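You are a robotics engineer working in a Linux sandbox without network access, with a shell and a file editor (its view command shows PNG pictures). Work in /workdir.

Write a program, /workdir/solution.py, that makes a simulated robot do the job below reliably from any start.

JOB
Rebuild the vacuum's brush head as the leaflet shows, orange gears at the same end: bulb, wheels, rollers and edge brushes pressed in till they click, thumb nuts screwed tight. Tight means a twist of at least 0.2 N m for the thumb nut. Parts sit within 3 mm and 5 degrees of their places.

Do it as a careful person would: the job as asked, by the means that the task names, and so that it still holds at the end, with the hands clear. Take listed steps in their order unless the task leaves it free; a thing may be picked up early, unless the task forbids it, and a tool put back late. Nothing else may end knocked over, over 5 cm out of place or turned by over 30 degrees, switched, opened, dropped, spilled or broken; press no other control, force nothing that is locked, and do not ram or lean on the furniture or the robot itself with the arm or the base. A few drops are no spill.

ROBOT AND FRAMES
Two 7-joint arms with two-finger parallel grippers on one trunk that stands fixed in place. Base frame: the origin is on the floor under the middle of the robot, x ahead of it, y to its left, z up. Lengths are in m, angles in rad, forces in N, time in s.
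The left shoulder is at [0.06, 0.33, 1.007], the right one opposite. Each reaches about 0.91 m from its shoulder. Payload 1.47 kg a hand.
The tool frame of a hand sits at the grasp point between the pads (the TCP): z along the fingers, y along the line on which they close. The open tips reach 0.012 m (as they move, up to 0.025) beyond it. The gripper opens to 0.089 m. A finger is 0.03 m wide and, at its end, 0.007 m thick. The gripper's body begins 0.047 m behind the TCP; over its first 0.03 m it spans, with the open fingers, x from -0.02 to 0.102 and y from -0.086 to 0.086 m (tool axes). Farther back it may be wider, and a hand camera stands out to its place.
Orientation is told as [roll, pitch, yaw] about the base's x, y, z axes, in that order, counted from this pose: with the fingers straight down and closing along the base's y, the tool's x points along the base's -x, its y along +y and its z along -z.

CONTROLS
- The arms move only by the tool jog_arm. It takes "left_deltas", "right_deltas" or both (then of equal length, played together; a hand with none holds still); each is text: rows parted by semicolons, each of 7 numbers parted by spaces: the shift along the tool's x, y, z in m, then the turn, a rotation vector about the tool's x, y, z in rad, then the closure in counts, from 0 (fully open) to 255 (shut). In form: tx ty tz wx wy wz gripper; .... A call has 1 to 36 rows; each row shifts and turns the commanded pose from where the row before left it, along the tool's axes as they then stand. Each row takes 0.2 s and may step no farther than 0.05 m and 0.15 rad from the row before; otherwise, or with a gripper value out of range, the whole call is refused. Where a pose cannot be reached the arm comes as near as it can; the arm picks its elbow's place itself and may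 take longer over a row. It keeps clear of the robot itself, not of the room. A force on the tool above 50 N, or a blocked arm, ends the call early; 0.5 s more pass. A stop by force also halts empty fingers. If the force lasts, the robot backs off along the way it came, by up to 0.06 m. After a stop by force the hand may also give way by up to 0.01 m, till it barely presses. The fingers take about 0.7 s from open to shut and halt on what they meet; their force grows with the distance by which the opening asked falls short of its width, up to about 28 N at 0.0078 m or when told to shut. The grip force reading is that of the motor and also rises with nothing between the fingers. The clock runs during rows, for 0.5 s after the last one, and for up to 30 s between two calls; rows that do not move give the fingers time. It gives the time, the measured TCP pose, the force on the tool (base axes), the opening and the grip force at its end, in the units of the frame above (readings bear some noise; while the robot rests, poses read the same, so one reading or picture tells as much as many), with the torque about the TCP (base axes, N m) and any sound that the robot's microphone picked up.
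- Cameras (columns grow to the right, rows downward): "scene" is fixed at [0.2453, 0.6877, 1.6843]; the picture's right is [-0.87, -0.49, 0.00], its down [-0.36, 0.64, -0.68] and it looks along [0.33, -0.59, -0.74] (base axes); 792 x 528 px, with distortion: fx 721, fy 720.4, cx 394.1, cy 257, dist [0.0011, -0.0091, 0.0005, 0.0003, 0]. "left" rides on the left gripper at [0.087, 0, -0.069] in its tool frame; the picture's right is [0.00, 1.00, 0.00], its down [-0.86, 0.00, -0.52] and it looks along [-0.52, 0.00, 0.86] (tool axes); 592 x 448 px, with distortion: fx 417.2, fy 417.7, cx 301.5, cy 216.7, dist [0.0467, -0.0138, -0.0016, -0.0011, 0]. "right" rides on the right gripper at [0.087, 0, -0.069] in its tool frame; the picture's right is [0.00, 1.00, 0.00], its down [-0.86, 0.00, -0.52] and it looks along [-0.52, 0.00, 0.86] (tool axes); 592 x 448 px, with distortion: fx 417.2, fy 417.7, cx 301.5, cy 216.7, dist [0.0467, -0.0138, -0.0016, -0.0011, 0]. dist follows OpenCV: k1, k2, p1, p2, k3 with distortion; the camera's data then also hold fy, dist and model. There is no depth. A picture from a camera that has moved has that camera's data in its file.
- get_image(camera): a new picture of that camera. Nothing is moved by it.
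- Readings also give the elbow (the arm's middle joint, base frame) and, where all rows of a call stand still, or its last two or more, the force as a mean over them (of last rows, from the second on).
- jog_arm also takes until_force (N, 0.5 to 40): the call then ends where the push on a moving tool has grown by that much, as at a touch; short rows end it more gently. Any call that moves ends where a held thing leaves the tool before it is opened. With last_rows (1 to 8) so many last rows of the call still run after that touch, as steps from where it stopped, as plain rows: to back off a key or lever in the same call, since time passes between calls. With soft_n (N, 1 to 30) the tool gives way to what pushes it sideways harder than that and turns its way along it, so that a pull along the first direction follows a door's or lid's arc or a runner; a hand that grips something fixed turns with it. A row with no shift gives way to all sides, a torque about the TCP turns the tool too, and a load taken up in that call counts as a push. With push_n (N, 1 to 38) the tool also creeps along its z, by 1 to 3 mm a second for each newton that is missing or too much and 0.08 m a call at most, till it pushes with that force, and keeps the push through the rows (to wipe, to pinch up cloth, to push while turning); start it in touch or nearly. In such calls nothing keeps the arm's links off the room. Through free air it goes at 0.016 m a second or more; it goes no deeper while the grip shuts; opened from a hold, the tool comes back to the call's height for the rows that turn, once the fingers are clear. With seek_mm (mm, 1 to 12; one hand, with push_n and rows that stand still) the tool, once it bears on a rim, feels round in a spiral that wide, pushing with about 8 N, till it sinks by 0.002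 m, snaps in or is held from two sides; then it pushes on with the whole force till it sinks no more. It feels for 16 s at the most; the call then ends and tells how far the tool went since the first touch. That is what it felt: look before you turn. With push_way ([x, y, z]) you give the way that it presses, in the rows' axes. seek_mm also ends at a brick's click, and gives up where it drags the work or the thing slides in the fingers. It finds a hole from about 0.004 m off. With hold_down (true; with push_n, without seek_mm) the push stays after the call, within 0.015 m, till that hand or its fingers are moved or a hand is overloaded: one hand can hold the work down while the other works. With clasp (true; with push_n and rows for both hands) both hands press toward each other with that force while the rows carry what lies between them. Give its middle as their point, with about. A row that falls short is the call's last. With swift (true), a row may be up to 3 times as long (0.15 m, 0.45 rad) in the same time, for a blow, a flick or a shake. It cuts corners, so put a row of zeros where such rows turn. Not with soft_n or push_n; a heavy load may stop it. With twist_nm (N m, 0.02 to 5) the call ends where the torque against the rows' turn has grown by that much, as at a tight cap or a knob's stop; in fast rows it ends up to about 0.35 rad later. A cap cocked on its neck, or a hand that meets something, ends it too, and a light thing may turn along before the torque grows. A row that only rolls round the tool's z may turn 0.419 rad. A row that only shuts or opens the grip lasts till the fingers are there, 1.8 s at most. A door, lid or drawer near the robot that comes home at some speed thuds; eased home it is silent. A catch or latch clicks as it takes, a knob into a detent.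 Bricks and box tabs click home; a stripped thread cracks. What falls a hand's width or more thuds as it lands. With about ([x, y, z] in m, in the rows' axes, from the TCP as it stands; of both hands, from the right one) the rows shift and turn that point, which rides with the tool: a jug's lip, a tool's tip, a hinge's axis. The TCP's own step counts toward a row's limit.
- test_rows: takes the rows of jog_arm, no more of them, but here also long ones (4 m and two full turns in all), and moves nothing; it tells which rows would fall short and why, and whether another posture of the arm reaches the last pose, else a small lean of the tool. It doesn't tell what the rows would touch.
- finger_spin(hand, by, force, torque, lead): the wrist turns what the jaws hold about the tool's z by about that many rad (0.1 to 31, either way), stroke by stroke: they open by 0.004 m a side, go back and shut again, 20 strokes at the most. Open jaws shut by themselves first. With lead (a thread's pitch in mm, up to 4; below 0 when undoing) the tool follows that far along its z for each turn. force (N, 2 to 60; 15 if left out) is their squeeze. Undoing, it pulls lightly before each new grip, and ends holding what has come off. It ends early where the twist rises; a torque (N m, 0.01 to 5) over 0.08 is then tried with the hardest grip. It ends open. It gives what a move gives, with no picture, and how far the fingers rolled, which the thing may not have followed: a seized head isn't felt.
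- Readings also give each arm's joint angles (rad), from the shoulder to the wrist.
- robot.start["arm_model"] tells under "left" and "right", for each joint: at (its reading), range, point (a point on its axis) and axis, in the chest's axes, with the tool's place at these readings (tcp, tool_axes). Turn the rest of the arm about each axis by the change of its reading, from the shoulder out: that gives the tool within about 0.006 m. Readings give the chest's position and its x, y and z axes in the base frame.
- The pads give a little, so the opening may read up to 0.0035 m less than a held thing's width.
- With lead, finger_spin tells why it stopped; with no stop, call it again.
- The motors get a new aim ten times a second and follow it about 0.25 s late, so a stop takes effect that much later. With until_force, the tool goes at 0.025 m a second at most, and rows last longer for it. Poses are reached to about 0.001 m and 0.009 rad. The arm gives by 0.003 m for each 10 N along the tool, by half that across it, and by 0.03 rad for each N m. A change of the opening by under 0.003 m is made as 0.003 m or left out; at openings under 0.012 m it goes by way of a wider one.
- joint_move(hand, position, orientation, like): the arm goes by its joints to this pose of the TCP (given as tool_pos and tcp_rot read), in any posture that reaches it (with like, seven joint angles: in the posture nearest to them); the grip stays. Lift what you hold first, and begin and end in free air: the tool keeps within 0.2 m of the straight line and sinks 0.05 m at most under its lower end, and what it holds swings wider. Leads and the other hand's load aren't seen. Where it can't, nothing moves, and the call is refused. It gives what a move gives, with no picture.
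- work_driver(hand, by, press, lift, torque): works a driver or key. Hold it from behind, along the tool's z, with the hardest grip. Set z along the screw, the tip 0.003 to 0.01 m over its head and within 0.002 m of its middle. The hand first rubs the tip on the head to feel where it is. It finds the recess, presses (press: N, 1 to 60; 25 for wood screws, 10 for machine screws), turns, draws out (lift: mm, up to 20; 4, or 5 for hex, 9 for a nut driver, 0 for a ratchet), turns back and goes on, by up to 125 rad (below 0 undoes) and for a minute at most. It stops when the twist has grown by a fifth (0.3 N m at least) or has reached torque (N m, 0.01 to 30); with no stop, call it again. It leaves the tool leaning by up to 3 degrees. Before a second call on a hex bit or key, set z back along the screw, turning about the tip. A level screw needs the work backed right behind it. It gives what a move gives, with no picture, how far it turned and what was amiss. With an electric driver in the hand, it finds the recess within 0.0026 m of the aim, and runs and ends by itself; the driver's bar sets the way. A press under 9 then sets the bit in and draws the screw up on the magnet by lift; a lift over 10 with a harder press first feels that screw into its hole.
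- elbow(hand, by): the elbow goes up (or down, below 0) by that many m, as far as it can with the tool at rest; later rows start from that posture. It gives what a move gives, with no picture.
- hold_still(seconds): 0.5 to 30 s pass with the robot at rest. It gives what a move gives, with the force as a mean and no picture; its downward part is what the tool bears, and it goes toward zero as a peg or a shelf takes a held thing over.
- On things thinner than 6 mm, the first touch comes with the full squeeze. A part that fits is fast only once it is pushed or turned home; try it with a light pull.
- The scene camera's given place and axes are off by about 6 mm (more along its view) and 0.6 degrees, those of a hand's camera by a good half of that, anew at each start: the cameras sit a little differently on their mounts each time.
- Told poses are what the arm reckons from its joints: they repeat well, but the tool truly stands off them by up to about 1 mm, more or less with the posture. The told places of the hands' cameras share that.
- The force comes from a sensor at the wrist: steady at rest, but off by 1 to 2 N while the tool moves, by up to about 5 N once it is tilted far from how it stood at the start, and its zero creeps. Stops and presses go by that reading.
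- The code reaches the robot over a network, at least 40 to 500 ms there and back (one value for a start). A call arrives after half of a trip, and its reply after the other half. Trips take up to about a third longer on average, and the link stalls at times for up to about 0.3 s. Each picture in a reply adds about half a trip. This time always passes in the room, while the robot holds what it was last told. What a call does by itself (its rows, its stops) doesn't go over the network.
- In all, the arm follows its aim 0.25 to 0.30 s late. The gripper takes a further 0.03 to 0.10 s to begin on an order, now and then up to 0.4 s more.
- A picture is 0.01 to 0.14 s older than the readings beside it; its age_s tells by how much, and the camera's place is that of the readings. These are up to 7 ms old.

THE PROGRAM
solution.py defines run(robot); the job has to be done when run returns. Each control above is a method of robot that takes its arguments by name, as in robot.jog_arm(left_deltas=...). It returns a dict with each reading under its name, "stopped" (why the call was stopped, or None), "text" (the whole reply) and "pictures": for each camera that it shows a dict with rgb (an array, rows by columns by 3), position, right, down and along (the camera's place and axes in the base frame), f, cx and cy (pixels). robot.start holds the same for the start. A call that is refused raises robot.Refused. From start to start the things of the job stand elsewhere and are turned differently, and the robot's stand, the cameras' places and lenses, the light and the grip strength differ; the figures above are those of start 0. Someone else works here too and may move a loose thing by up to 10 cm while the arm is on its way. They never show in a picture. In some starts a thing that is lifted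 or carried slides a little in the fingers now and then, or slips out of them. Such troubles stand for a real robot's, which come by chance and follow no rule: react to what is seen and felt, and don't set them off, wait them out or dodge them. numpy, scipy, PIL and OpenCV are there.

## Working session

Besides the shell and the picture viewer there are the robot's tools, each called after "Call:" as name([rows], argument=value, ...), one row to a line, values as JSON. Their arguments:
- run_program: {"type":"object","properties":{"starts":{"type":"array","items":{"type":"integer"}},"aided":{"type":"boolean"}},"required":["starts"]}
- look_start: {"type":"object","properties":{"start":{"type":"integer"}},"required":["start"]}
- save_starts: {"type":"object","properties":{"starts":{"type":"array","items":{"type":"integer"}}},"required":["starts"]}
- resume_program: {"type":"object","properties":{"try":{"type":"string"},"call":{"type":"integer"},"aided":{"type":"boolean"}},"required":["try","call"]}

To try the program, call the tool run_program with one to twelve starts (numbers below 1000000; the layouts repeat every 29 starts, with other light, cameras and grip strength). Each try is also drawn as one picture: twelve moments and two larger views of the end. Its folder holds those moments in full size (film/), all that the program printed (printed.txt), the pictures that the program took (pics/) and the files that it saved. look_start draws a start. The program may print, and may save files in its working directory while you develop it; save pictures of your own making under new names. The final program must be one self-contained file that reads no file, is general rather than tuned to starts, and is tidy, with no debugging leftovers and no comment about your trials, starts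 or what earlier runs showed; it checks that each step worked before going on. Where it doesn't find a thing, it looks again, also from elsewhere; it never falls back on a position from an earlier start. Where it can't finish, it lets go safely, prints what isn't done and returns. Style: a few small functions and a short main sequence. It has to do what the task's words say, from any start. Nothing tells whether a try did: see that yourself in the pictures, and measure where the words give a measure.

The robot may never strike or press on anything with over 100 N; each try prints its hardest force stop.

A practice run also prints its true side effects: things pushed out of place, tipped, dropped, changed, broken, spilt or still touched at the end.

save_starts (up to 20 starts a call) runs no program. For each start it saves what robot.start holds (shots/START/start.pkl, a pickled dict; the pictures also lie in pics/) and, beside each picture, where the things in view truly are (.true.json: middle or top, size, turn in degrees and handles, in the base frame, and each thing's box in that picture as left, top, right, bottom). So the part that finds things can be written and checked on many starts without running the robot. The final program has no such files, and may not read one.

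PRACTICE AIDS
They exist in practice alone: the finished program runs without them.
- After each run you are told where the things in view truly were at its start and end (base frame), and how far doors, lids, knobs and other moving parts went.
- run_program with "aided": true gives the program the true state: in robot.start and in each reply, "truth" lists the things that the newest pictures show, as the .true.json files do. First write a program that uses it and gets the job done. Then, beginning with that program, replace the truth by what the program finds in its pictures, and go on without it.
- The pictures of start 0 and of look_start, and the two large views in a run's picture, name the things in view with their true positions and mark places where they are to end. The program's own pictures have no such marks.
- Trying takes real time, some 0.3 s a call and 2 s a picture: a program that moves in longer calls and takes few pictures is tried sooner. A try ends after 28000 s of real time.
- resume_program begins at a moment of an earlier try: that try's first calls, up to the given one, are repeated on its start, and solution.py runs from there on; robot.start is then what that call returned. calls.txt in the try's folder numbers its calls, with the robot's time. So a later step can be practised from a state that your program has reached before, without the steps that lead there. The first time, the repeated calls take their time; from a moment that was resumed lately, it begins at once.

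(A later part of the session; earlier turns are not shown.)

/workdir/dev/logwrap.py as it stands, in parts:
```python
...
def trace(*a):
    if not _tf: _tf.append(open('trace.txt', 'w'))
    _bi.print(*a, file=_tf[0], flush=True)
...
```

```bash
cd /workdir; cat > dev/j.sh <<'EOF'
# j RUN jobindex [all]: the trace of one drop job
j () { awk -v k=$2 '/^JOB /{f=($2==k)} f' runs/$1/trace.txt | sed 's/; the commanded pose is now the measured one//; s/ real [0-9]*//; s/ T \[[^]]*\]//' | if [ -z "$3" ]; then grep -v "jog_a\|joint\| pic \|^    slide\|^--- state"; else cat; fi | cut -c1-${4:-175}; }
EOF
source dev/j.sh; j 026_start299 0 | head -32; echo; j 026_start299 3 | head -50; echo; j 026_start299 4 a | head -24;  j 026_start299 4 | tail -16
```

```text
JOB 0 lift
    match drive tray span 0.012 -> 0.58 [694.2, 348.8, -0.2, -0.0, -0.0, -95.8]
    match drive tray span 0.012 -> 0.60 [630.6, 364.8, -0.5, -0.0, -0.1, -90.0]
    match sole tray span 0.012 -> 0.65 [695.8, -282.9, -0.3, 0.0, -0.0, -91.3]
    match sole tray span 0.012 -> 0.66 [676.2, -386.0, -0.8, 0.1, -0.0, -90.2]
    match shell span 0.012 -> 0.66 [671.1, 36.8, -0.4, 0.1, 0.0, 173.4]
    match shell span 0.012 -> 0.67 [580.5, 60.5, -0.0, -0.0, -0.1, -90.3]
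    next_move === circuit board left (1, 6, -5, (0, 0, 0)) grasp [0.0, 0.0, 20.0, 0.0, 0.0, 0.0] open [0.022 0.022] 
    match drive tray span 0.012 -> 0.45 [630.5, 364.9, -0.5, 0.1, -0.2, -89.9]
    confirm circuit board True 0.68 seat 184.6
    locate circuit board local [72.3, 10.0, 23.0, -0.2, -0.0, -0.0] true [0.5, -0.6, 0.4] yaw -90.0 tilt 0
DROP circuit board [639.4, 292.5, 797.2, 0.3, -0.1, -89.8]
Mishap: the circuit board slipped out of the fingers.
    rummage circuit board 3 views span 0.120 -> 0.18 [641.3, 292.5, 774.8, 1.8, -1.3, -90.4]
    rummage circuit board 3 views span 0.120 -> 0.15 [644.3, 290.8, 778.2, 122.9, 120.5, -15.4]
    rummage circuit board 3 views span 0.120 -> 0.07 [653.2, 209.6, 806.9, 156.5, 3.4, 43.4]
    rummage circuit board 3 views span 0.120 -> 0.16 [610.5, 111.1, 773.1, 1.4, -0.6, -90.5]
    rummage circuit board 3 views span 0.120 -> 0.07 [666.7, 108.7, 829.1, -53.8, -28.6, -57.1]
    rummage circuit board 3 views span 0.120 -> 0.00 [572.5, 538.3, 788.0, 0.0, 0.0, 0.0]
    rummage circuit board 3 views span 0.120 -> 0.00 [780.0, 538.3, 788.0, 0.0, 0.0, 0.0]
    rummage circuit board 3 views span 0.120 -> 0.14 [671.0, -45.8, 778.4, -121.1, -123.8, -15.4]
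    rummage circuit board 3 views span 0.120 -> 0.09 [664.4, 13.1, 824.5, -87.9, 91.0, 72.5]
    rummage circuit board 3 views span 0.120 -> 0.00 [572.5, -266.4, 788.0, 0.0, 0.0, 0.0]
    rummage circuit board 3 views span 0.120 -> 0.00 [780.0, -266.4, 788.0, 0.0, 0.0, 0.0]
    rummage circuit board 3 views span 0.120 -> 0.00 [572.5, -467.5, 788.0, 0.0, 0.0, 0.0]
    rummage circuit board 3 views span 0.120 -> 0.00 [780.0, -467.5, 788.0, 0.0, 0.0, 0.0]
DEV FAIL circuit board Trouble('the circuit board is nowhere to be seen')
Traceback (most recent call last):
  File "solution.py", line 1753, in install
    try: return _install(b, part)
                ~~~~~~~~^^^^^^^^^
  File "solution.py", line 1638, in install

JOB 3 0.5
    next_move === bearing block left (0, 12.2, 11.8, (0, 0, 0)) grasp [0.0, 0.0, 36.7, -0.0, -0.0, -90.0] open [0.028 0.017] 
    match drive tray span 0.012 -> 0.47 [631.3, 405.3, -0.7, -0.1, -0.1, -90.3]
    confirm bearing block True 0.70 seat 369.8
    locate bearing block local [92.4, -55.0, 24.1, -0.0, 0.0, -0.1] true [0.3, -0.2, 0.5] yaw -90.0 tilt 0
DROP bearing block [563.0, 123.7, 858.3, -0.3, -0.1, -89.6]
Mishap: the bearing block slipped out of the fingers.
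    rummage bearing block 3 views span 0.120 -> 0.65 [623.4, 102.5, 768.4, -73.1, -49.2, -29.7]
    rummage bearing block 3 views span 0.012 -> 0.68 [623.4, 102.4, 768.4, -60.5, 89.7, 108.6]
    hunt bearing block on shell [-37.0, 43.4, 18.0, -18.4, -87.3, 40.9] true [-0.4, -0.4, -1.4] yaw -169.0 tilt 87
    next_move === NO PLAN
Mishap: no hand can grip the bearing block where it lies.
    rummage bearing block 3 views span 0.120 -> 0.74 [631.6, 98.7, 760.9, -65.9, -70.8, -65.4]
    rummage bearing block 3 views span 0.012 -> 0.75 [631.4, 98.8, 761.2, -64.1, -70.9, -66.3]
    hunt bearing block on shell [-33.2, 51.3, 10.8, 3.1, -88.5, 2.5] true [-0.4, -0.8, -1.2] yaw -162.0 tilt 90
    next_move === NO PLAN
Mishap: no hand can grip the bearing block where it lies.
    rummage bearing block 3 views span 0.120 -> 0.71 [644.0, 75.4, 760.9, -63.3, -72.2, -64.3]
    rummage bearing block 3 views span 0.012 -> 0.76 [643.7, 75.8, 761.3, -73.6, 64.2, 75.6]
    hunt bearing block on shell [-9.8, 62.9, 10.8, 122.4, 6.4, -126.1] true [0.3, -0.8, -1.3] yaw 157.0 tilt 90
    next_move === NO PLAN
Mishap: no hand can grip the bearing block where it lies.
    rummage bearing block 3 views span 0.120 -> 0.73 [644.6, 44.8, 760.9, -64.1, -72.7, -63.2]
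    rummage bearing block 3 views span 0.012 -> 0.68 [644.3, 44.1, 761.1, -63.7, -73.9, -64.0]
    hunt bearing block on shell [21.8, 62.5, 10.6, 5.3, -90.6, 4.0] true [-0.3, 0.9, -1.1] yaw 155.0 tilt 90
    next_move === NO PLAN
Mishap: no hand can grip the bearing block where it lies.
    rummage bearing block 3 views span 0.120 -> 0.76 [645.0, 74.8, 761.2, -62.7, -72.1, -64.9]
    rummage bearing block 3 views span 0.012 -> 0.76 [644.7, 74.5, 760.8, -75.0, 65.0, 74.4]
    hunt bearing block on shell [-8.5, 63.8, 10.4, 124.4, 7.0, -124.7] true [0.3, -0.5, -0.8] yaw 157.0 tilt 90
    next_move === NO PLAN
Mishap: no hand can grip the bearing block where it lies.
DEV FAIL bearing block Trouble('the bearing block could not be fitted')
Traceback (most recent call last):
  File "solution.py", line 1753, in install
    try: return _install(b, part)
                ~~~~~~~~^^^^^^^^^
  File "solution.py", line 1654, in install
    raise Trouble(f"the {part.name} could not be fitted")
<run_path>.Trouble: the bearing block could not be fitted

RESULT 3 bearing block 0.5 FAILED Trouble('the bearing block could not be fitted')

JOB 4 lift
--- state 490 bearing block
    slide drive tray [631.3, 405.3, -0.7, -0.1, -0.1, -90.3]
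    slide sole tray [675.9, -420.4, -0.5, 0.0, -0.1, -90.1]
    slide shell [581.2, 64.1, 0.4, 0.0, -0.1, -88.3]
    next_move === bearing block left (1, 26.2, 0, (0, 0, 0)) grasp [0.0, 0.0, 24.5, 0.0, 0.0, 0.0] open [0.042 0.042] 
  #491 t1774 jog_a L  [578.4, 369.3, 122.9] [0.1, -0.4, -90.7] F [0.3, 1.2, 0.7] w60.0 f0   
  #492 pic left 
    match drive tray span 0.012 -> 0.52 [631.6, 405.3, -0.1, 0.0, -0.1, -90.4]
    confirm bearing block True 0.70 seat 189.1
    locate bearing block local [37.3, -54.8, 24.1, -0.0, -0.0, -0.0] true [-0.4, -0.5, 0.1] yaw -91.0 tilt 0
  #493 t1777 jog_a L  [574.9, 368.0, 82.4] [-0.2, 0.0, -90.1] F [-0.4, 1.2, -0.1] w42.0 f0   
  #494 t1779 jog_a L {'until_force': 5} [575.8, 368.4, 47.7] [-0.2, 0.0, -90.1] F [-0.1, 1.0, 0.3] w42.0 f0   
  #495 t1780 jog_a L  [575.8, 368.4, 47.7] [-0.2, 0.0, -90.3] F [0.0, 1.3, 0.2] w26.0 f29   
  #496 t1782 jog_a L  [575.1, 368.5, 72.7] [-0.2, 0.0, -90.3] F [0.1, 1.1, 0.1] w26.0 f28   
  #497 t1783 jog_a L  [575.2, 368.5, 72.7] [-0.2, 0.0, -90.3] F [0.2, 1.1, 0.0] w38.1 f0   
  #498 t1784 jog_a L  [575.2, 368.5, 72.7] [-0.2, 0.0, -90.3] F [0.0, 1.7, 0.4] w0.0 f22   
DROP bearing block [575.1, 368.6, 798.9, -0.1, 0.1, -90.3]
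--- state 498 dropped
Mishap: the bearing block slipped out of the fingers.
  #499 t1785 jog_a L  [575.1, 368.5, 72.6] [-0.2, 0.0, -90.3] F [-0.1, 1.2, 0.5] w8.0 f0   
  #500 t1787 jog_a L  [574.9, 368.4, 102.1] [-0.2, 0.0, -90.3] F [-0.1, 1.1, 0.2] w8.0 f0   
  #501 t1788 jog_a L  [574.7, 368.1, 145.2] [-0.1, 0.0, -90.3] F [-0.1, 1.1, 0.4] w8.0 f0   
  #502 t1791 jog_a L  [617.8, 371.5, 239.3] [0.0, 0.0, -175.8] F [0.4, 1.4, -0.2] w88.4 f0   
    rummage bearing block 3 views span 0.120 -> 0.76 [733.3, 217.2, 756.3, -126.6, -0.5, 127.5]
    rummage bearing block 3 views span 0.012 -> 0.78 [733.4, 217.2, 756.6, -125.8, -0.4, 128.6]
    hunt bearing block on table [733.4, 217.2, 6.6, -125.8, -0.4, 128.6] true [-0.4, -0.2, -0.6] yaw 0.0 tilt 90
    next_move === bearing block left (1, 26.2, 0, (0, 0, 0)) grasp [-24.5, 0.0, 0.0, -0.0, -90.0, -0.0] open [0.042 0.042] SPARE [732.5, 217.5, 6.6, -125.8, -0.2, 128.6]
    confirm bearing block True 0.82 seat 192.9
    locate bearing block local [733.3, 217.4, 6.5, -125.8, -0.4, 128.7] true [-0.3, -0.4, -0.5] yaw 0.0 tilt 90
    lower bearing block HIGH -0.4
    rummage bearing block 3 views span 0.120 -> 0.76 [733.2, 217.1, 756.3, 126.6, -0.3, -127.7]
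    rummage bearing block 3 views span 0.012 -> 0.79 [733.0, 217.3, 756.2, -126.8, -0.1, 127.6]
    hunt bearing block on table [733.0, 217.3, 6.2, -126.8, -0.1, 127.6] true [-0.0, -0.3, -0.2] yaw 0.0 tilt 90
    next_move === bearing block left (1, 26.2, 0, (0, 0, 0)) grasp [-24.5, 0.0, 0.0, -0.0, -90.0, -0.0] open [0.042 0.042] SPARE [732.5, 217.5, 6.2, -126.8, -0.1, 127.6]
    confirm bearing block True 0.82 seat 192.5
    locate bearing block local [732.9, 217.6, 6.1, -126.7, -0.0, 127.6] true [0.1, -0.6, -0.1] yaw 0.0 tilt 90
    lower bearing block HIGH -0.0
    rummage bearing block 3 views span 0.120 -> 0.78 [733.1, 217.1, 756.4, 126.5, -0.4, -127.8]
RESULT 4 bearing block lift FAILED _Enough()
```

View /workdir/runs/026_start299/film.png

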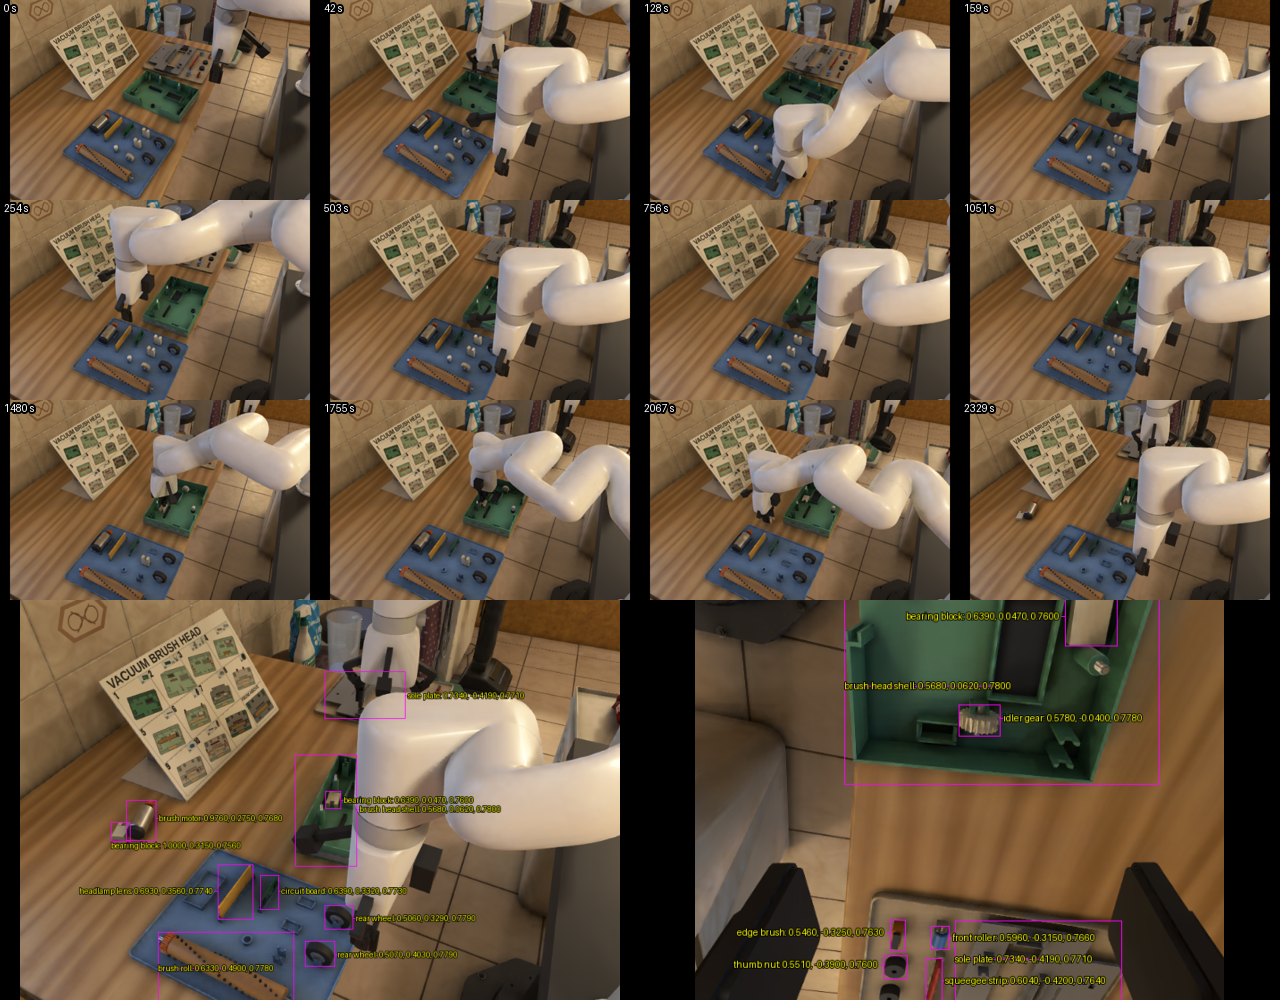

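```bash
cd /workdir; source dev/j.sh; j 026_start302 8 | sed -n 8,20p; echo; j 026_start302 0 | grep -v "match\|confirm" | head -40; echo; j 026_start302 2 | grep -v "match\|confirm\|rummage"| head -40; echo; j 026_start302 1 | grep -v "match\|confirm\|rummage" | head -40
```

```text
    next_move === rear wheel left (0, 13.6, 8, (0, 0, 0)) grasp [0.0, 0.0, 32.9, -0.0, -0.0, -90.0] open [0.03 0.03] 
    match drive tray span 0.012 -> 0.52 [629.9, 411.8, -0.2, 0.0, -0.0, -90.2]
    confirm rear wheel True 0.67 seat 434.0
    locate rear wheel local [77.3, -125.0, 28.9, -0.0, -0.0, -0.0] true [1.3, 0.2, 0.4] yaw -90.0 tilt 11
DROP rear wheel [505.4, 334.9, 804.2, -0.0, -0.0, -90.1]
Mishap: the rear wheel slipped out of the fingers.
    rummage rear wheel 3 views span 0.120 -> 0.08 [578.1, 292.0, 777.0, -12.4, -3.8, -90.5]
    rummage rear wheel 3 views span 0.120 -> 0.10 [582.1, 286.1, 785.7, -16.0, 16.6, 89.3]
    rummage rear wheel 3 views span 0.120 -> 0.02 [649.9, 267.6, 773.3, 9.4, -21.8, 82.4]
    rummage rear wheel 3 views span 0.120 -> 0.10 [771.9, 297.0, 775.7, -21.9, -34.3, -82.1]
    rummage rear wheel 3 views span 0.120 -> 0.09 [655.8, 291.9, 782.7, -15.8, -3.8, -102.0]
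    rummage rear wheel 3 views span 0.120 -> 0.09 [549.7, 516.9, 802.5, 9.2, -0.4, -89.7]
    rummage rear wheel 3 views span 0.120 -> 0.05 [678.4, 511.6, 811.9, 5.4, -14.1, 88.9]

JOB 0 0.8
    next_move === circuit board left (1, 6, -5, (0, 0, 0)) grasp [0.0, 0.0, 20.0, 0.0, 0.0, 0.0] open [0.022 0.022] 
    locate circuit board local [72.8, 10.0, 23.0, -0.1, 0.0, -0.2] true [1.0, 5.1, -0.3] yaw -90.0 tilt 0
DROP circuit board [655.0, 156.6, 874.6, 0.0, 0.2, -90.1]
Mishap: the circuit board slipped out of the fingers.
    rummage circuit board 3 views span 0.120 -> 0.44 [620.3, 93.6, 757.1, -70.3, 64.7, -66.3]
    rummage circuit board 3 views span 0.012 -> 0.48 [621.0, 93.7, 757.1, 71.1, -65.9, -66.1]
    hunt circuit board on shell [-36.0, -8.9, 7.1, 89.8, 3.2, 3.4] true [1.0, 0.3, -0.1] yaw -86.0 tilt 90
    next_move === circuit board left (0, 60, -1.5, (0, 0, -8)) grasp [0.0, 19.1, -11.4, -76.6, -76.6, -64.3] open [0.065 0.076] SPARE [-63.5, 32.1, 6.9, 84.7, 34.9, 35.3]
    locate circuit board local [-35.8, -8.6, 7.0, 89.7, 3.4, 3.6] true [0.5, 0.2, -0.2] yaw -86.0 tilt 90
    held circuit board true [0.1, -0.3, -0.8] yaw -45.0 tilt 92
    held circuit board true [-0.3, -0.2, -1.0] yaw -45.0 tilt 92
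    lower circuit board HIGH 1.2
    rummage circuit board 3 views span 0.120 -> 0.65 [662.1, 473.9, 757.3, 84.8, -35.1, -35.7]
    rummage circuit board 3 views span 0.012 -> 0.68 [663.4, 474.5, 757.7, 83.1, -35.4, -34.4]
    hunt circuit board on drive tray [-63.2, 31.9, 7.5, 84.0, 34.0, 36.6] true [0.6, 0.5, -0.7] yaw -46.0 tilt 90
    next_move === circuit board left (0, 60, -1.5, (0, 0, -8)) grasp [0.0, 19.4, -8.0, -69.3, -69.3, -69.3] open [0.076 0.076] SPARE [-64.0, 30.4, 7.5, 84.0, 33.9, 36.5]
    locate circuit board local [-63.2, 32.0, 7.3, 84.1, 34.2, 36.6] true [0.9, 0.9, 0.3] yaw -46.0 tilt 90
Mishap: the fingers did not get hold of the circuit board.
    rummage circuit board 3 views span 0.120 -> 0.69 [671.6, 467.6, 756.9, -40.9, -99.7, 100.8]
    rummage circuit board 3 views span 0.012 -> 0.68 [671.0, 467.2, 756.9, -40.5, -98.7, 101.5]
    hunt circuit board on drive tray [-56.4, 39.9, 7.5, -41.7, 99.3, -102.8] true [1.0, 0.8, 0.1] yaw -45.0 tilt 90
    next_move === circuit board left (0, 60, -1.5, (0, 0, -8)) grasp [-0.0, -19.1, -4.6, 61.9, -61.9, 73.7] open [0.076 0.076] SPARE [581.9, 0.0, 190.0, 0.0, 0.0, -90.0]
    locate circuit board local [-59.0, 38.2, 7.4, -42.0, 99.0, -102.6] true [0.1, 0.5, -0.4] yaw -45.0 tilt 90
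    held circuit board true [-0.4, -0.9, 0.0] yaw 90.0 tilt 1
    held circuit board true [0.1, -1.1, 0.1] yaw 90.0 tilt 1
    lower circuit board HIGH 4.2
    rub circuit board 0.002 RUBBED 4.1
    lower circuit board HIGH 4.0
    rub circuit board 0.003 RUBBED 4.1
    lower circuit board HIGH 4.0
    rub circuit board 0.004 RUBBED 4.1
    lower circuit board HIGH 4.1
    lower circuit board HIGH 0.3
    gauge circuit board slid [0.2, 0.4, -0.8]
    held circuit board true [-0.1, -0.4, 0.1] yaw 90.0 tilt 0
    held circuit board true [-0.6, -0.1, -0.4] yaw 90.0 tilt 1
    lower circuit board HIGH 3.1
    rub circuit board 0.002 RUBBED 3.1
    lower circuit board HIGH 3.1

JOB 2 lift
    next_move === idler gear left (1, 30, -10, (0, 0, 0)) grasp [0.0, 0.0, 14.3, 0.0, 0.0, 180.0] open [0.046 0.046] SPARE [-66.8, 48.1, 19.3, -0.1, 0.2, -179.1]
    locate idler gear local [-22.8, -65.0, 23.0, -0.0, 0.0, 0.2] true [0.8, 0.7, 0.3] yaw -90.0 tilt 11
    held idler gear true [0.1, -0.3, -0.3] yaw -90.0 tilt 12
    held idler gear true [0.9, -0.8, -0.4] yaw -90.0 tilt 12
    lower idler gear HIGH 0.4
    next_move === idler gear left (1, 30, -10, (0, 0, 0)) grasp [0.0, 0.0, 14.3, 0.0, 0.0, 180.0] open [0.046 0.046] SPARE [-65.0, 50.5, 19.2, -0.1, 0.1, -179.6]
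    locate idler gear local [-67.0, 47.7, 19.1, -0.1, 0.1, 1.1] true [-0.2, 0.2, -0.6] yaw -90.0 tilt 11
    held idler gear true [0.1, -0.4, -0.9] yaw -90.0 tilt 11
    held idler gear true [0.5, 0.1, -0.4] yaw -91.0 tilt 11
    lower idler gear HIGH 1.2
    next_move === idler gear left (1, 30, -10, (0, 0, 0)) grasp [0.0, 0.0, 14.3, 0.0, 0.0, 180.0] open [0.046 0.046] SPARE [-65.4, 50.5, 19.3, -0.1, 0.2, -179.7]
    locate idler gear local [-65.0, 50.6, 19.1, 0.0, 0.2, 0.6] true [1.3, -0.0, 1.0] yaw -91.0 tilt 11
    held idler gear true [0.7, -0.3, 1.1] yaw -91.0 tilt 11
    held idler gear true [0.8, 0.4, 0.4] yaw -91.0 tilt 11
    lower idler gear HIGH -0.7
    next_move === idler gear left (1, 30, -10, (0, 0, 0)) grasp [0.0, 0.0, 14.3, 0.0, 0.0, 180.0] open [0.046 0.046] SPARE [-65.4, 50.6, 19.3, -0.2, 0.1, -179.7]
    locate idler gear local [-64.3, 50.2, 19.1, 0.1, 0.1, 0.5] true [0.8, 1.0, 0.8] yaw -90.0 tilt 11
    held idler gear true [0.8, 1.1, 0.9] yaw -90.0 tilt 11
    held idler gear true [1.3, 0.3, 1.3] yaw -90.0 tilt 11
    lower idler gear HIGH -0.8
    next_move === idler gear left (1, 30, -10, (0, 0, 0)) grasp [0.0, 0.0, 14.3, 0.0, 0.0, 180.0] open [0.046 0.046] SPARE [-65.5, 50.5, 19.2, -0.1, 0.0, -179.8]
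    locate idler gear local [-66.3, 50.1, 19.1, -0.0, 0.1, 0.6] true [1.2, -0.0, 0.8] yaw -90.0 tilt 11
    held idler gear true [0.2, 0.2, 0.4] yaw -91.0 tilt 12
    held idler gear true [1.1, 0.3, 0.8] yaw -91.0 tilt 12
    lower idler gear HIGH -0.7
    next_move === idler gear left (1, 30, -10, (0, 0, 0)) grasp [0.0, 0.0, 14.3, 0.0, 0.0, 180.0] open [0.046 0.046] SPARE [-65.2, 50.5, 19.2, -0.1, 0.2, -179.8]
    locate idler gear local [-65.3, 49.8, 19.1, 0.1, 0.1, 0.3] true [1.2, 0.8, 0.9] yaw -91.0 tilt 11
    held idler gear true [0.9, 0.3, 1.1] yaw -90.0 tilt 11
    held idler gear true [0.7, 0.1, 1.2] yaw -90.0 tilt 11
    lower idler gear HIGH -0.3
    next_move === idler gear left (1, 30, -10, (0, 0, 0)) grasp [0.0, 0.0, 14.3, 0.0, 0.0, 180.0] open [0.046 0.046] SPARE [-65.3, 50.4, 19.3, -0.2, 0.1, -179.7]
    locate idler gear local [-65.9, 50.6, 19.1, 0.0, 0.1, 0.5] true [1.4, 0.1, 0.7] yaw -90.0 tilt 11
    held idler gear true [0.8, -0.2, 0.5] yaw -90.0 tilt 11
    held idler gear true [0.2, 0.9, 0.4] yaw -90.0 tilt 11
    lower idler gear HIGH -0.1
    next_move === idler gear left (1, 30, -10, (0, 0, 0)) grasp [0.0, 0.0, 14.3, 0.0, 0.0, 180.0] open [0.046 0.046] SPARE [-65.2, 50.2, 19.3, -0.2, 0.1, -179.7]
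    locate idler gear local [-66.2, 50.5, 19.1, 0.0, 0.1, 0.6] true [0.9, -0.2, 0.8] yaw -90.0 tilt 11
    held idler gear true [0.0, -0.3, 0.8] yaw -90.0 tilt 11
    held idler gear true [0.5, -0.3, 0.2] yaw -90.0 tilt 11

JOB 1 slide
    next_move === bulb left (1, 14.2, -4.5, (0, 0, 0)) grasp [0.0, 0.0, 20.4, 0.0, 0.0, -80.0] open [0.03  0.019] 
    locate bulb local [-17.7, 0.1, 20.2, 0.0, 0.0, 0.0] true [0.8, 1.0, 0.0] yaw -91.0 tilt 0
SLIDE bulb
    held bulb true [0.1, 0.2, -7.1] yaw -112.0 tilt 0
    held bulb true [0.6, 0.0, -6.5] yaw -112.0 tilt 0
    lower bulb HIGH 30.0
    rub bulb 0.002 RUBBED 29.1
    lower bulb HIGH 29.1
    rub bulb 0.003 RUBBED 27.1
    lower bulb HIGH 27.3
    rub bulb 0.004 RUBBED 26.8
    lower bulb HIGH 26.8
    held bulb true [0.6, 0.0, -6.6] yaw -112.0 tilt 0
    held bulb true [-0.1, -0.0, -7.4] yaw -112.0 tilt 1
    lower bulb HIGH 7.5
    gauge bulb slid [0.6, -0.8, 7.2]
    held bulb true [-1.1, -1.1, 0.2] yaw -112.0 tilt 0
    held bulb true [-1.2, -0.5, 0.6] yaw -113.0 tilt 0
    lower bulb HIGH 20.8
    rub bulb 0.002 RUBBED 19.9
    lower bulb HIGH 19.9
    rub bulb 0.003 RUBBED 19.6
    lower bulb HIGH 19.8
    rub bulb 0.004 RUBBED 20.6
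    lower bulb HIGH 20.7
    held bulb true [-4.3, -0.1, 0.4] yaw -113.0 tilt 0
    held bulb true [-4.7, -0.5, -0.0] yaw -112.0 tilt 0
    lower bulb HIGH 20.7
    rub bulb 0.002 RUBBED 20.6
    lower bulb HIGH 20.5
    rub bulb 0.003 RUBBED 20.4
    lower bulb HIGH 20.5
    rub bulb 0.004 RUBBED 19.4
    lower bulb HIGH 19.6
    held bulb true [2.7, -1.3, -0.1] yaw -112.0 tilt 1
    held bulb true [3.0, -1.7, 0.2] yaw -112.0 tilt 1
    lower bulb HIGH 22.3
    rub bulb 0.002 RUBBED 22.2
    lower bulb HIGH 22.3
```

```bash
cd /workdir; source dev/j.sh; j 026_start299 2 | grep -v "match\|confirm"; echo;  j 026_start303 11 | grep -v "match\|confirm"; j 026_start303 11 a | grep -A6 "finge"; echo; j 026_start303 14 | sed -n 1,9p; echo; j 026_start303 15 | sed -n 1,12p
```

```text
JOB 2 0.9
    next_move === idler gear left (1, 30, -3, (0, 0, 0)) grasp [0.0, 0.0, 21.3, 0.0, 0.0, 180.0] open [0.046 0.046] 
    locate idler gear local [-22.3, -64.7, 23.0, -0.0, 0.1, 1.6] true [-0.5, -0.0, 0.7] yaw -90.0 tilt 11
DROP idler gear [578.9, 7.3, 873.5, 0.0, 0.0, 68.7]
Mishap: the idler gear slipped out of the fingers.
    rummage idler gear 3 views span 0.120 -> 0.63 [504.1, -31.4, 766.8, -23.4, -117.1, -2.0]
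    rummage idler gear 3 views span 0.012 -> 0.57 [504.0, -30.7, 766.9, -32.2, -117.3, -13.4]
    hunt idler gear on shell [91.1, -77.3, 16.7, -58.1, -39.2, -107.9] true [-1.0, -0.3, -0.9] yaw -34.0 tilt 92
    next_move === idler gear right (1, 30, -3, (0, 0, 0)) grasp [21.0, 3.2, 1.8, 83.8, 57.6, 99.8] open [0.046 0.046] SPARE [557.5, -172.5, 12.3, 2.1, -58.8, -3.7]
    locate idler gear local [91.9, -76.3, 16.7, -57.2, -39.9, -106.4] true [-0.2, 0.0, -0.3] yaw -34.0 tilt 92
Mishap: the fingers did not get hold of the idler gear.
    rummage idler gear 3 views span 0.120 -> 0.57 [507.4, -31.5, 765.9, 71.5, -35.1, 128.9]
    rummage idler gear 3 views span 0.012 -> 0.51 [506.7, -31.3, 765.6, 79.9, -15.7, 132.3]
    hunt idler gear on shell [92.1, -72.9, 16.0, -60.0, -41.1, -104.6] true [0.3, -0.7, 0.4] yaw -28.0 tilt 93
    next_move === NO PLAN
Mishap: no hand can grip the idler gear where it lies.
    rummage idler gear 3 views span 0.120 -> 0.52 [513.7, -15.6, 765.9, 22.4, -62.3, 60.2]
    rummage idler gear 3 views span 0.012 -> 0.52 [513.8, -14.4, 768.9, 21.9, 66.4, -64.6]
    hunt idler gear on shell [75.1, -66.1, 19.4, 6.1, 59.7, -5.3] true [0.2, -1.6, -2.9] yaw -98.0 tilt 61
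    next_move === idler gear left (1, 30, -3, (0, 0, 0)) grasp [-21.0, 3.6, 0.6, 70.9, -70.9, -84.5] open [0.038 0.046] SPARE [557.5, -172.5, 12.1, 69.2, 26.6, -117.3]
    locate idler gear local [76.5, -66.1, 19.3, 5.3, 59.7, -3.8] true [-2.7, -0.6, -3.2] yaw -98.0 tilt 61
    lower idler gear HIGH 4.5
    rummage idler gear 3 views span 0.120 -> 0.48 [559.3, -170.5, 762.4, 60.1, 35.1, -108.5]
    rummage idler gear 3 views span 0.012 -> 0.53 [560.0, -170.8, 762.0, 39.8, -50.3, 58.6]
    hunt idler gear on table [560.0, -170.8, 12.0, 68.9, 26.9, -112.2] true [-1.0, 0.8, 0.0] yaw -127.0 tilt 95
    rummage idler gear 3 views span 0.120 -> 0.48 [559.6, -170.6, 762.5, 44.1, -44.7, 56.4]
    rummage idler gear 3 views span 0.012 -> 0.50 [560.6, -170.5, 762.2, -105.6, -71.6, -53.9]
    hunt idler gear on table [560.6, -170.5, 12.2, 28.0, -55.1, 51.4] true [-1.6, 0.5, -0.2] yaw -127.0 tilt 95
    next_move === idler gear right (1, 30, -3, (0, 0, 0)) grasp [7.3, -0.0, 20.0, 31.3, -0.0, 177.3] open [0.046 0.046] 
    locate idler gear local [559.8, -170.2, 12.1, 27.9, -55.0, 51.3] true [-0.8, 0.2, -0.1] yaw -127.0 tilt 95
Mishap: the right arm was stopped on its way: stopped in row 10 (right hand): the held thing left the tool.
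    rummage idler gear 3 views span 0.120 -> 0.44 [551.6, -208.1, 763.1, 26.7, 53.4, -71.0]
    rummage idler gear 3 views span 0.012 -> 0.47 [551.3, -208.7, 762.4, 40.1, 48.6, -75.5]
    hunt idler gear on table [551.3, -208.7, 12.4, 40.1, 48.6, -75.5] true [-0.3, 0.7, -0.4] yaw 93.0 tilt 80
    next_move === idler gear right (1, 30, -3, (0, 0, 0)) grasp [-7.3, 0.0, 20.0, 0.0, -20.0, 0.0] open [0.046 0.046] 
    locate idler gear local [551.2, -207.7, 12.4, 40.1, 48.6, -75.5] true [-0.2, -0.3, -0.4] yaw 93.0 tilt 80
    held idler gear true [-0.0, -1.0, -0.5] yaw 91.0 tilt 74
    held idler gear true [-0.2, -0.6, -0.7] yaw 91.0 tilt 74
    lower idler gear HIGH 1.6
    seatfit idler gear 3 views 0.60 out 1.1 [0.3, 0.4, 0.9]
    seatfit idler gear 3 views 0.58 out 1.1 [0.3, 0.4, 0.9]
    inspect idler gear true [-0.1, -1.1, 0.1] yaw 91.0 tilt 79
RESULT 2 idler gear 0.9 True t 1283

JOB 11 0.6
    next_move === thumb nut right (1, 26, -4.5, (0, 0, 0)) grasp [0.0, 0.0, 20.0, -0.0, -0.0, -100.0] open [0.042 0.042] 
    locate thumb nut local [31.7, -125.5, 10.0, -0.0, 0.0, -0.0] true [0.1, 59.8, 0.1] yaw -90.0 tilt 0
DROP thumb nut [634.4, -235.3, 878.9, 0.1, -0.2, -5.0]
Mishap: the thumb nut slipped out of the fingers.
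    rummage thumb nut 3 views span 0.120 -> 0.71 [635.4, -240.4, 765.3, 19.2, -24.8, 100.5]
    rummage thumb nut 3 views span 0.012 -> 0.72 [635.1, -240.2, 765.3, -130.6, -84.2, -20.9]
    hunt thumb nut on sole tray [-142.7, -41.1, 15.4, 42.2, 1.6, 170.5] true [-84.1, -114.8, -5.3] yaw -90.0 tilt 0
    next_move === thumb nut right (1, 26, -4.5, (0, 0, 0)) grasp [3.5, 0.0, 19.7, 0.0, 10.0, 0.0] open [0.042 0.042] 
    locate thumb nut local [-145.2, -40.8, 15.5, 42.5, 2.1, 172.0] true [-83.9, -115.5, -4.0] yaw -90.0 tilt 0
    held thumb nut true [-136.9, -235.7, -120.1] yaw -90.0 tilt 0
    held thumb nut true [-135.3, -235.4, -62.1] yaw -90.0 tilt 0
    lower thumb nut HIGH 7.7
  #145 t488 finge R {'by': 31, 'force': 25, 'torque': 0.3, 'lead': 1.0} [689.6, -120.3, 91.1] [2.1, -10.2, 117.2] F [0.6, -0.5, 0.8] w0.0 f23  the grip shut on nothing [('fing
    seatfit thumb nut 3 views 0.68 out 3.4 [-0.3, -0.5, 3.3]
    seatfit thumb nut 3 views 0.68 out 3.4 [-0.3, -0.5, 3.3]
    inspect thumb nut true [-132.9, -240.1, -44.7] yaw -90.0 tilt 0
RESULT 11 thumb nut 0.6 False t 502
Mishap: the thumb nut slipped out of the fingers.
  #120 t358 jog_a R  [634.3, -235.4, 148.5] [0.2, 0.1, -105.0] F [0.2, -0.4, 0.0] w7.9 f0   
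  #121 t362 jog_a R  [676.1, -228.8, 239.2] [-0.1, 0.0, -170.8] F [0.5, -0.2, 0.0] w88.8 f0   
  #122 pic right 
  #123 t365 jog_a R  [652.3, -273.5, 240.4] [0.0, 0.1, 114.8] F [0.3, -0.1, 0.2] w88.8 f0   
  #124 pic right 
  #125 t370 jog_a R  [639.3, -193.8, 240.4] [0.1, -0.3, -96.1] F [0.3, 0.0, 0.5] w88.8 f0   
--
  #145 t488 finge R {'by': 31, 'force': 25, 'torque': 0.3, 'lead': 1.0} [689.6, -120.3, 91.1] [2.1, -10.2, 117.2] F [0.6, -0.5, 0.8] w0.0 f23  the grip shut on nothing [('fing
  #146 t489 jog_a R  [689.4, -120.4, 91.3] [2.2, -10.2, 117.2] F [0.4, 0.0, 0.3] w41.6 f0   
  #147 t491 jog_a R  [692.9, -124.1, 117.1] [2.1, -10.2, 117.2] F [0.5, -0.2, -0.2] w41.6 f0   
  #148 t494 jog_a R  [679.6, -122.5, 152.1] [0.0, -0.1, -161.2] F [0.0, -0.3, -0.4] w88.8 f0   
  #149 pic right 
  #150 t498 jog_a R  [682.4, -113.6, 152.0] [-0.1, -0.2, 123.8] F [0.0, 0.0, 0.1] w88.8 f0   
  #151 pic right 

JOB 14 seat
    next_move === front roller right (1, 16.4, -7, (0, 0, 0)) grasp [0.0, 0.0, 17.9, 0.0, 0.0, 180.0] open [0.032 0.032] 
    match sole tray span 0.012 -> 0.46 [674.4, -385.4, 0.1, -0.0, 0.0, -90.9]
    confirm front roller True 0.52 seat 294.4
    locate front roller local [-103.4, -80.0, 15.8, -0.0, 0.0, 0.0] true [-0.0, 0.8, 0.0] yaw -90.0 tilt 11
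DROP front roller [554.5, 8.0, 881.0, 0.1, -0.1, -90.7]
Mishap: the front roller slipped out of the fingers.
    rummage front roller 3 views span 0.120 -> 0.10 [554.9, -116.8, 819.3, 34.1, -31.4, 61.8]
    rummage front roller 3 views span 0.120 -> 0.16 [559.3, -139.4, 821.9, 8.5, -22.5, 81.8]

JOB 15 seat
    next_move === squeegee right (1, 4, 1.5, (0, 0, 0)) grasp [0.0, 0.0, 26.5, 0.0, 0.0, 180.0] open [0.02 0.02] 
    match sole tray span 0.012 -> 0.52 [676.9, -385.9, -0.3, -0.1, 0.0, -90.2]
    confirm squeegee True 0.90 seat 321.7
    locate squeegee local [-0.1, -72.1, 14.3, -0.0, 0.0, 0.1] true [0.2, 0.6, -0.2] yaw -90.0 tilt 0
DROP squeegee [632.5, -68.0, 881.9, 0.3, -0.1, 89.1]
Mishap: the squeegee slipped out of the fingers.
    rummage squeegee 3 views span 0.120 -> 0.06 [630.4, -68.1, 810.9, -123.8, 126.5, -4.9]
    rummage squeegee 3 views span 0.120 -> 0.00 [621.9, -16.9, 788.0, 0.0, 0.0, 0.0]
    rummage squeegee 3 views span 0.120 -> 0.00 [621.9, -218.1, 788.0, 0.0, 0.0, 0.0]
    rummage squeegee 3 views span 0.120 -> 0.08 [641.9, -130.6, 824.1, -29.6, -54.1, 68.2]
    rummage squeegee 3 views span 0.120 -> 0.07 [643.4, -168.0, 825.6, -58.0, 78.4, -41.5]
```

```bash
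cd /workdir; source dev/j.sh; j 026_start309 15 | head -30; echo; j 026_start309 11 | grep -v "confirm"|head -40; echo; j 026_start309 12 | grep -v "confirm"|head -40
```

```text
JOB 15 0.6
    next_move === squeegee right (1, 4, 1.5, (0, 0, 0)) grasp [0.0, 0.0, 26.5, 0.0, 0.0, 180.0] open [0.02 0.02] 
    match sole tray span 0.012 -> 0.60 [676.7, -384.0, -0.8, 0.0, -0.1, -90.1]
    confirm squeegee True 0.91 seat 320.1
    locate squeegee local [0.0, -71.8, 14.4, 0.0, 0.0, 0.2] true [0.1, -0.1, 0.5] yaw -90.0 tilt 0
DROP squeegee [620.7, -195.9, 876.4, -0.0, 0.2, 16.8]
Mishap: the squeegee slipped out of the fingers.
    rummage squeegee 3 views span 0.120 -> 0.36 [639.7, -223.3, 764.3, 170.7, -2.0, 5.2]
    rummage squeegee 3 views span 0.012 -> 0.49 [640.2, -220.3, 758.4, -125.9, 0.3, 0.7]
    hunt squeegee on table [640.2, -220.3, 8.4, 54.1, 0.6, -0.3] true [-0.2, -1.7, -1.4] yaw 0.0 tilt 57
    match drive tray span 0.012 -> 0.53 [630.5, 364.8, -0.1, 0.0, -0.1, -89.7]
    match drive tray span 0.012 -> 0.52 [630.1, 405.0, 0.3, 0.0, -0.1, -90.3]
    match sole tray span 0.012 -> 0.72 [679.6, -384.1, -0.8, 0.0, -0.1, -90.1]
    match sole tray span 0.012 -> 0.74 [677.1, -420.6, -0.4, -0.0, 0.0, -90.0]
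    match shell span 0.012 -> 0.64 [624.8, -66.0, 0.5, -0.0, -0.1, -90.0]
    match shell span 0.012 -> 0.64 [628.5, -20.9, 0.5, 0.1, -0.1, -90.3]
    rummage squeegee 3 views span 0.120 -> 0.52 [639.3, -220.8, 758.3, 50.6, 0.0, 0.3]
    rummage squeegee 3 views span 0.012 -> 0.82 [640.0, -223.0, 752.3, 0.1, -126.2, -127.9]
    hunt squeegee on table [640.0, -223.0, 2.3, 0.1, -126.2, -127.9] true [-0.0, -0.0, -0.3] yaw 0.0 tilt 90
    next_move === squeegee right (2, 21, -0.9, (42, 0, 0)) grasp [42.0, 23.9, -0.0, -90.0, -0.0, -0.0] open [0.029 0.037] SPARE [581.6, 0.0, 190.0, 0.0, 0.0, 0.0]
    confirm squeegee True 0.86 seat 210.2
    locate squeegee local [640.5, -223.3, 2.2, -0.0, -126.3, -128.0] true [-0.5, 0.3, -0.2] yaw 0.0 tilt 90
Mishap: no hand can get hold of the shell.
Mishap: no hand can get hold of the shell.
Mishap: no hand can get hold of the shell.
Mishap: no hand can get hold of the shell.
Mishap: no hand can get hold of the shell.
    lower squeegee HIGH -0.3
DEV FAIL squeegee Trouble('the squeegee could not be fitted')
Traceback (most recent call last):

JOB 11 slide
    match shell span 0.012 -> 0.63 [623.7, -68.3, 0.8, -0.0, -0.0, -90.6]
    match shell span 0.012 -> 0.64 [615.3, -70.5, 0.6, 0.1, -0.1, -90.1]
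    next_move === thumb nut right (1, 26, -4.5, (0, 0, 0)) grasp [0.0, 0.0, 20.0, -0.0, -0.0, -100.0] open [0.042 0.042] 
    match sole tray span 0.012 -> 0.35 [677.1, -418.8, -0.2, -0.0, -0.0, -88.8]
    match thumb nut span 0.015 -> 0.82 [-31.1, -126.4, 10.1, 0.1, 0.0, 0.0]
    locate thumb nut local [-31.1, -126.4, 10.1, 0.1, 0.0, 0.0] true [-0.1, 0.4, 0.1] yaw -90.0 tilt 0
SLIDE thumb nut
    held thumb nut true [-0.4, 0.2, -6.3] yaw 49.0 tilt 0
    match shell span 0.012 -> 0.60 [615.5, -70.8, 0.1, 0.1, -0.1, -90.3]
    held thumb nut true [0.3, -0.4, -6.3] yaw 49.0 tilt 0
    lower thumb nut HIGH 12.6
    rub thumb nut 0.002 RUBBED 12.7
    lower thumb nut HIGH 12.7
    rub thumb nut 0.003 RUBBED 12.7
    lower thumb nut HIGH 12.7
    rub thumb nut 0.004 RUBBED 12.7
    lower thumb nut HIGH 12.7
    held thumb nut true [-0.8, -1.0, -6.6] yaw 51.0 tilt 2
    match sole tray span 0.012 -> 0.64 [675.6, -419.2, -0.0, 0.0, 0.0, -89.9]
    held thumb nut true [0.0, 0.0, -5.9] yaw 50.0 tilt 2
    lower thumb nut HIGH 7.0
    gauge thumb nut slid [-0.3, -0.1, 7.2]
    held thumb nut true [0.6, -0.9, 0.6] yaw 51.0 tilt 0
    match shell span 0.012 -> 0.57 [617.4, -69.5, -0.0, -0.1, 0.1, -92.0]
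    held thumb nut true [0.1, 0.3, 1.1] yaw 49.0 tilt 1
    lower thumb nut HIGH 9.8
    rub thumb nut 0.002 RUBBED 5.9
    lower thumb nut HIGH 5.9
  #501 t1261 finge R {'by': 31, 'force': 25, 'torque': 0.3, 'lead': 1.0} [687.8, -121.0, 84.3] [-0.5, -0.9, 27.7] F [0.5, -0.5, 0.6] w37.8 f0 q3 -0.43  [('fingers rolled', 20.
  #502 t1322 finge R {'by': 31, 'force': 25, 'torque': 0.3, 'lead': 1.0} [686.6, -121.2, 81.0] [-1.3, -0.9, 27.7] F [0.1, -0.5, 0.7] w37.8 f0 q3 -0.44  [('fingers rolled', 15.
  #503 t1384 finge R {'by': 31, 'force': 25, 'torque': 0.3, 'lead': 1.0} [688.8, -123.5, 80.5] [-1.5, -0.3, 28.3] F [0.1, -0.5, 1.0] w37.8 f0 q3 -0.45  [('fingers rolled', 15.
  #504 t1410 finge R {'by': 31, 'force': 25, 'torque': 0.3, 'lead': 1.0} [688.4, -123.3, 80.9] [1.1, 0.7, -164.0] F [0.0, -0.7, 0.4] w39.4 f0  the twist at the wrist rose to t
RESULT 11 thumb nut slide True t 1413

JOB 12 0.3
    next_move === thumb nut right (1, 26, -4.5, (0, 0, 0)) grasp [0.0, 0.0, 20.0, -0.0, -0.0, -100.0] open [0.042 0.042] 
    match sole tray span 0.012 -> 0.01 [663.3, -418.1, 0.2, -0.0, 0.0, -88.7]
    match sole tray span 0.130 -> 0.52 [628.1, -528.2, -0.3, -0.0, 0.0, -104.0]
    match thumb nut span 0.015 -> 0.85 [23.6, -113.0, 10.1, 0.0, -0.0, -0.0]
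    locate thumb nut local [23.6, -113.0, 10.1, 0.0, -0.0, -0.0] true [175.2, 399.8, 45.1] yaw 53.0 tilt 0
    next_move === thumb nut right (1, 26, -4.5, (0, 0, 0)) grasp [0.0, 0.0, 20.0, -0.0, -0.0, -100.0] open [0.042 0.042] 
    match sole tray span 0.012 -> 0.33 [628.0, -528.5, 0.1, 0.0, 0.0, -105.1]
    match thumb nut span 0.015 -> 0.82 [24.8, -112.0, 10.1, 0.0, -0.0, -0.0]
    locate thumb nut local [24.8, -112.0, 10.1, 0.0, -0.0, -0.0] true [174.5, 399.3, 44.9] yaw 53.0 tilt 0
DROP thumb nut [566.5, -375.4, 875.6, -0.2, -0.2, -136.7]
Mishap: the thumb nut slipped out of the fingers.
    rummage thumb nut 3 views span 0.120 -> 0.76 [566.5, -375.4, 760.3, -0.6, -0.3, 22.5]
    rummage thumb nut 3 views span 0.012 -> 0.79 [566.4, -375.2, 760.4, -1.5, 0.4, -146.2]
    hunt thumb nut on sole tray [-132.0, -99.5, 10.2, -1.1, 0.7, 98.9] true [121.6, 251.2, 44.6] yaw 53.0 tilt 0
    match sole tray span 0.012 -> 0.64 [627.0, -527.4, -0.6, -0.1, -0.1, -104.4]
    match sole tray span 0.012 -> 0.66 [627.2, -486.3, -0.4, 0.1, -0.1, -90.3]
    rummage thumb nut 3 views span 0.120 -> 0.43 [533.4, -349.1, 770.7, -15.0, 0.7, -142.6]
    rummage thumb nut 3 views span 0.012 -> 0.23 [533.2, -353.5, 776.2, 49.5, 39.0, -92.5]
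    rummage thumb nut 3 views span 0.120 -> 0.43 [532.1, -353.5, 764.8, 75.3, -133.3, 3.9]
    rummage thumb nut 3 views span 0.012 -> 0.27 [536.6, -353.2, 772.6, 11.7, -161.2, 2.9]
    rummage thumb nut 3 views span 0.120 -> 0.07 [559.7, -516.4, 767.5, 0.2, -79.5, 0.2]
    rummage thumb nut 3 views span 0.120 -> 0.18 [723.2, -211.2, 769.2, -45.9, -49.6, -56.3]
    rummage thumb nut 3 views span 0.120 -> 0.18 [616.8, -142.1, 810.9, 19.1, -77.5, 16.7]
    rummage thumb nut 3 views span 0.120 -> 0.14 [855.9, -621.7, 763.8, -14.4, -98.2, 1.1]
    rummage thumb nut 3 views span 0.120 -> 0.19 [717.6, -203.8, 778.6, 82.8, -50.5, 77.4]
    rummage thumb nut 3 views span 0.120 -> 0.24 [558.6, 44.6, 814.1, -85.2, -87.9, -40.2]
    rummage thumb nut 3 views span 0.120 -> 0.12 [660.9, 27.7, 810.1, -52.2, -82.5, -63.6]
RESULT 12 thumb nut 0.3 FAILED _Enough()
```

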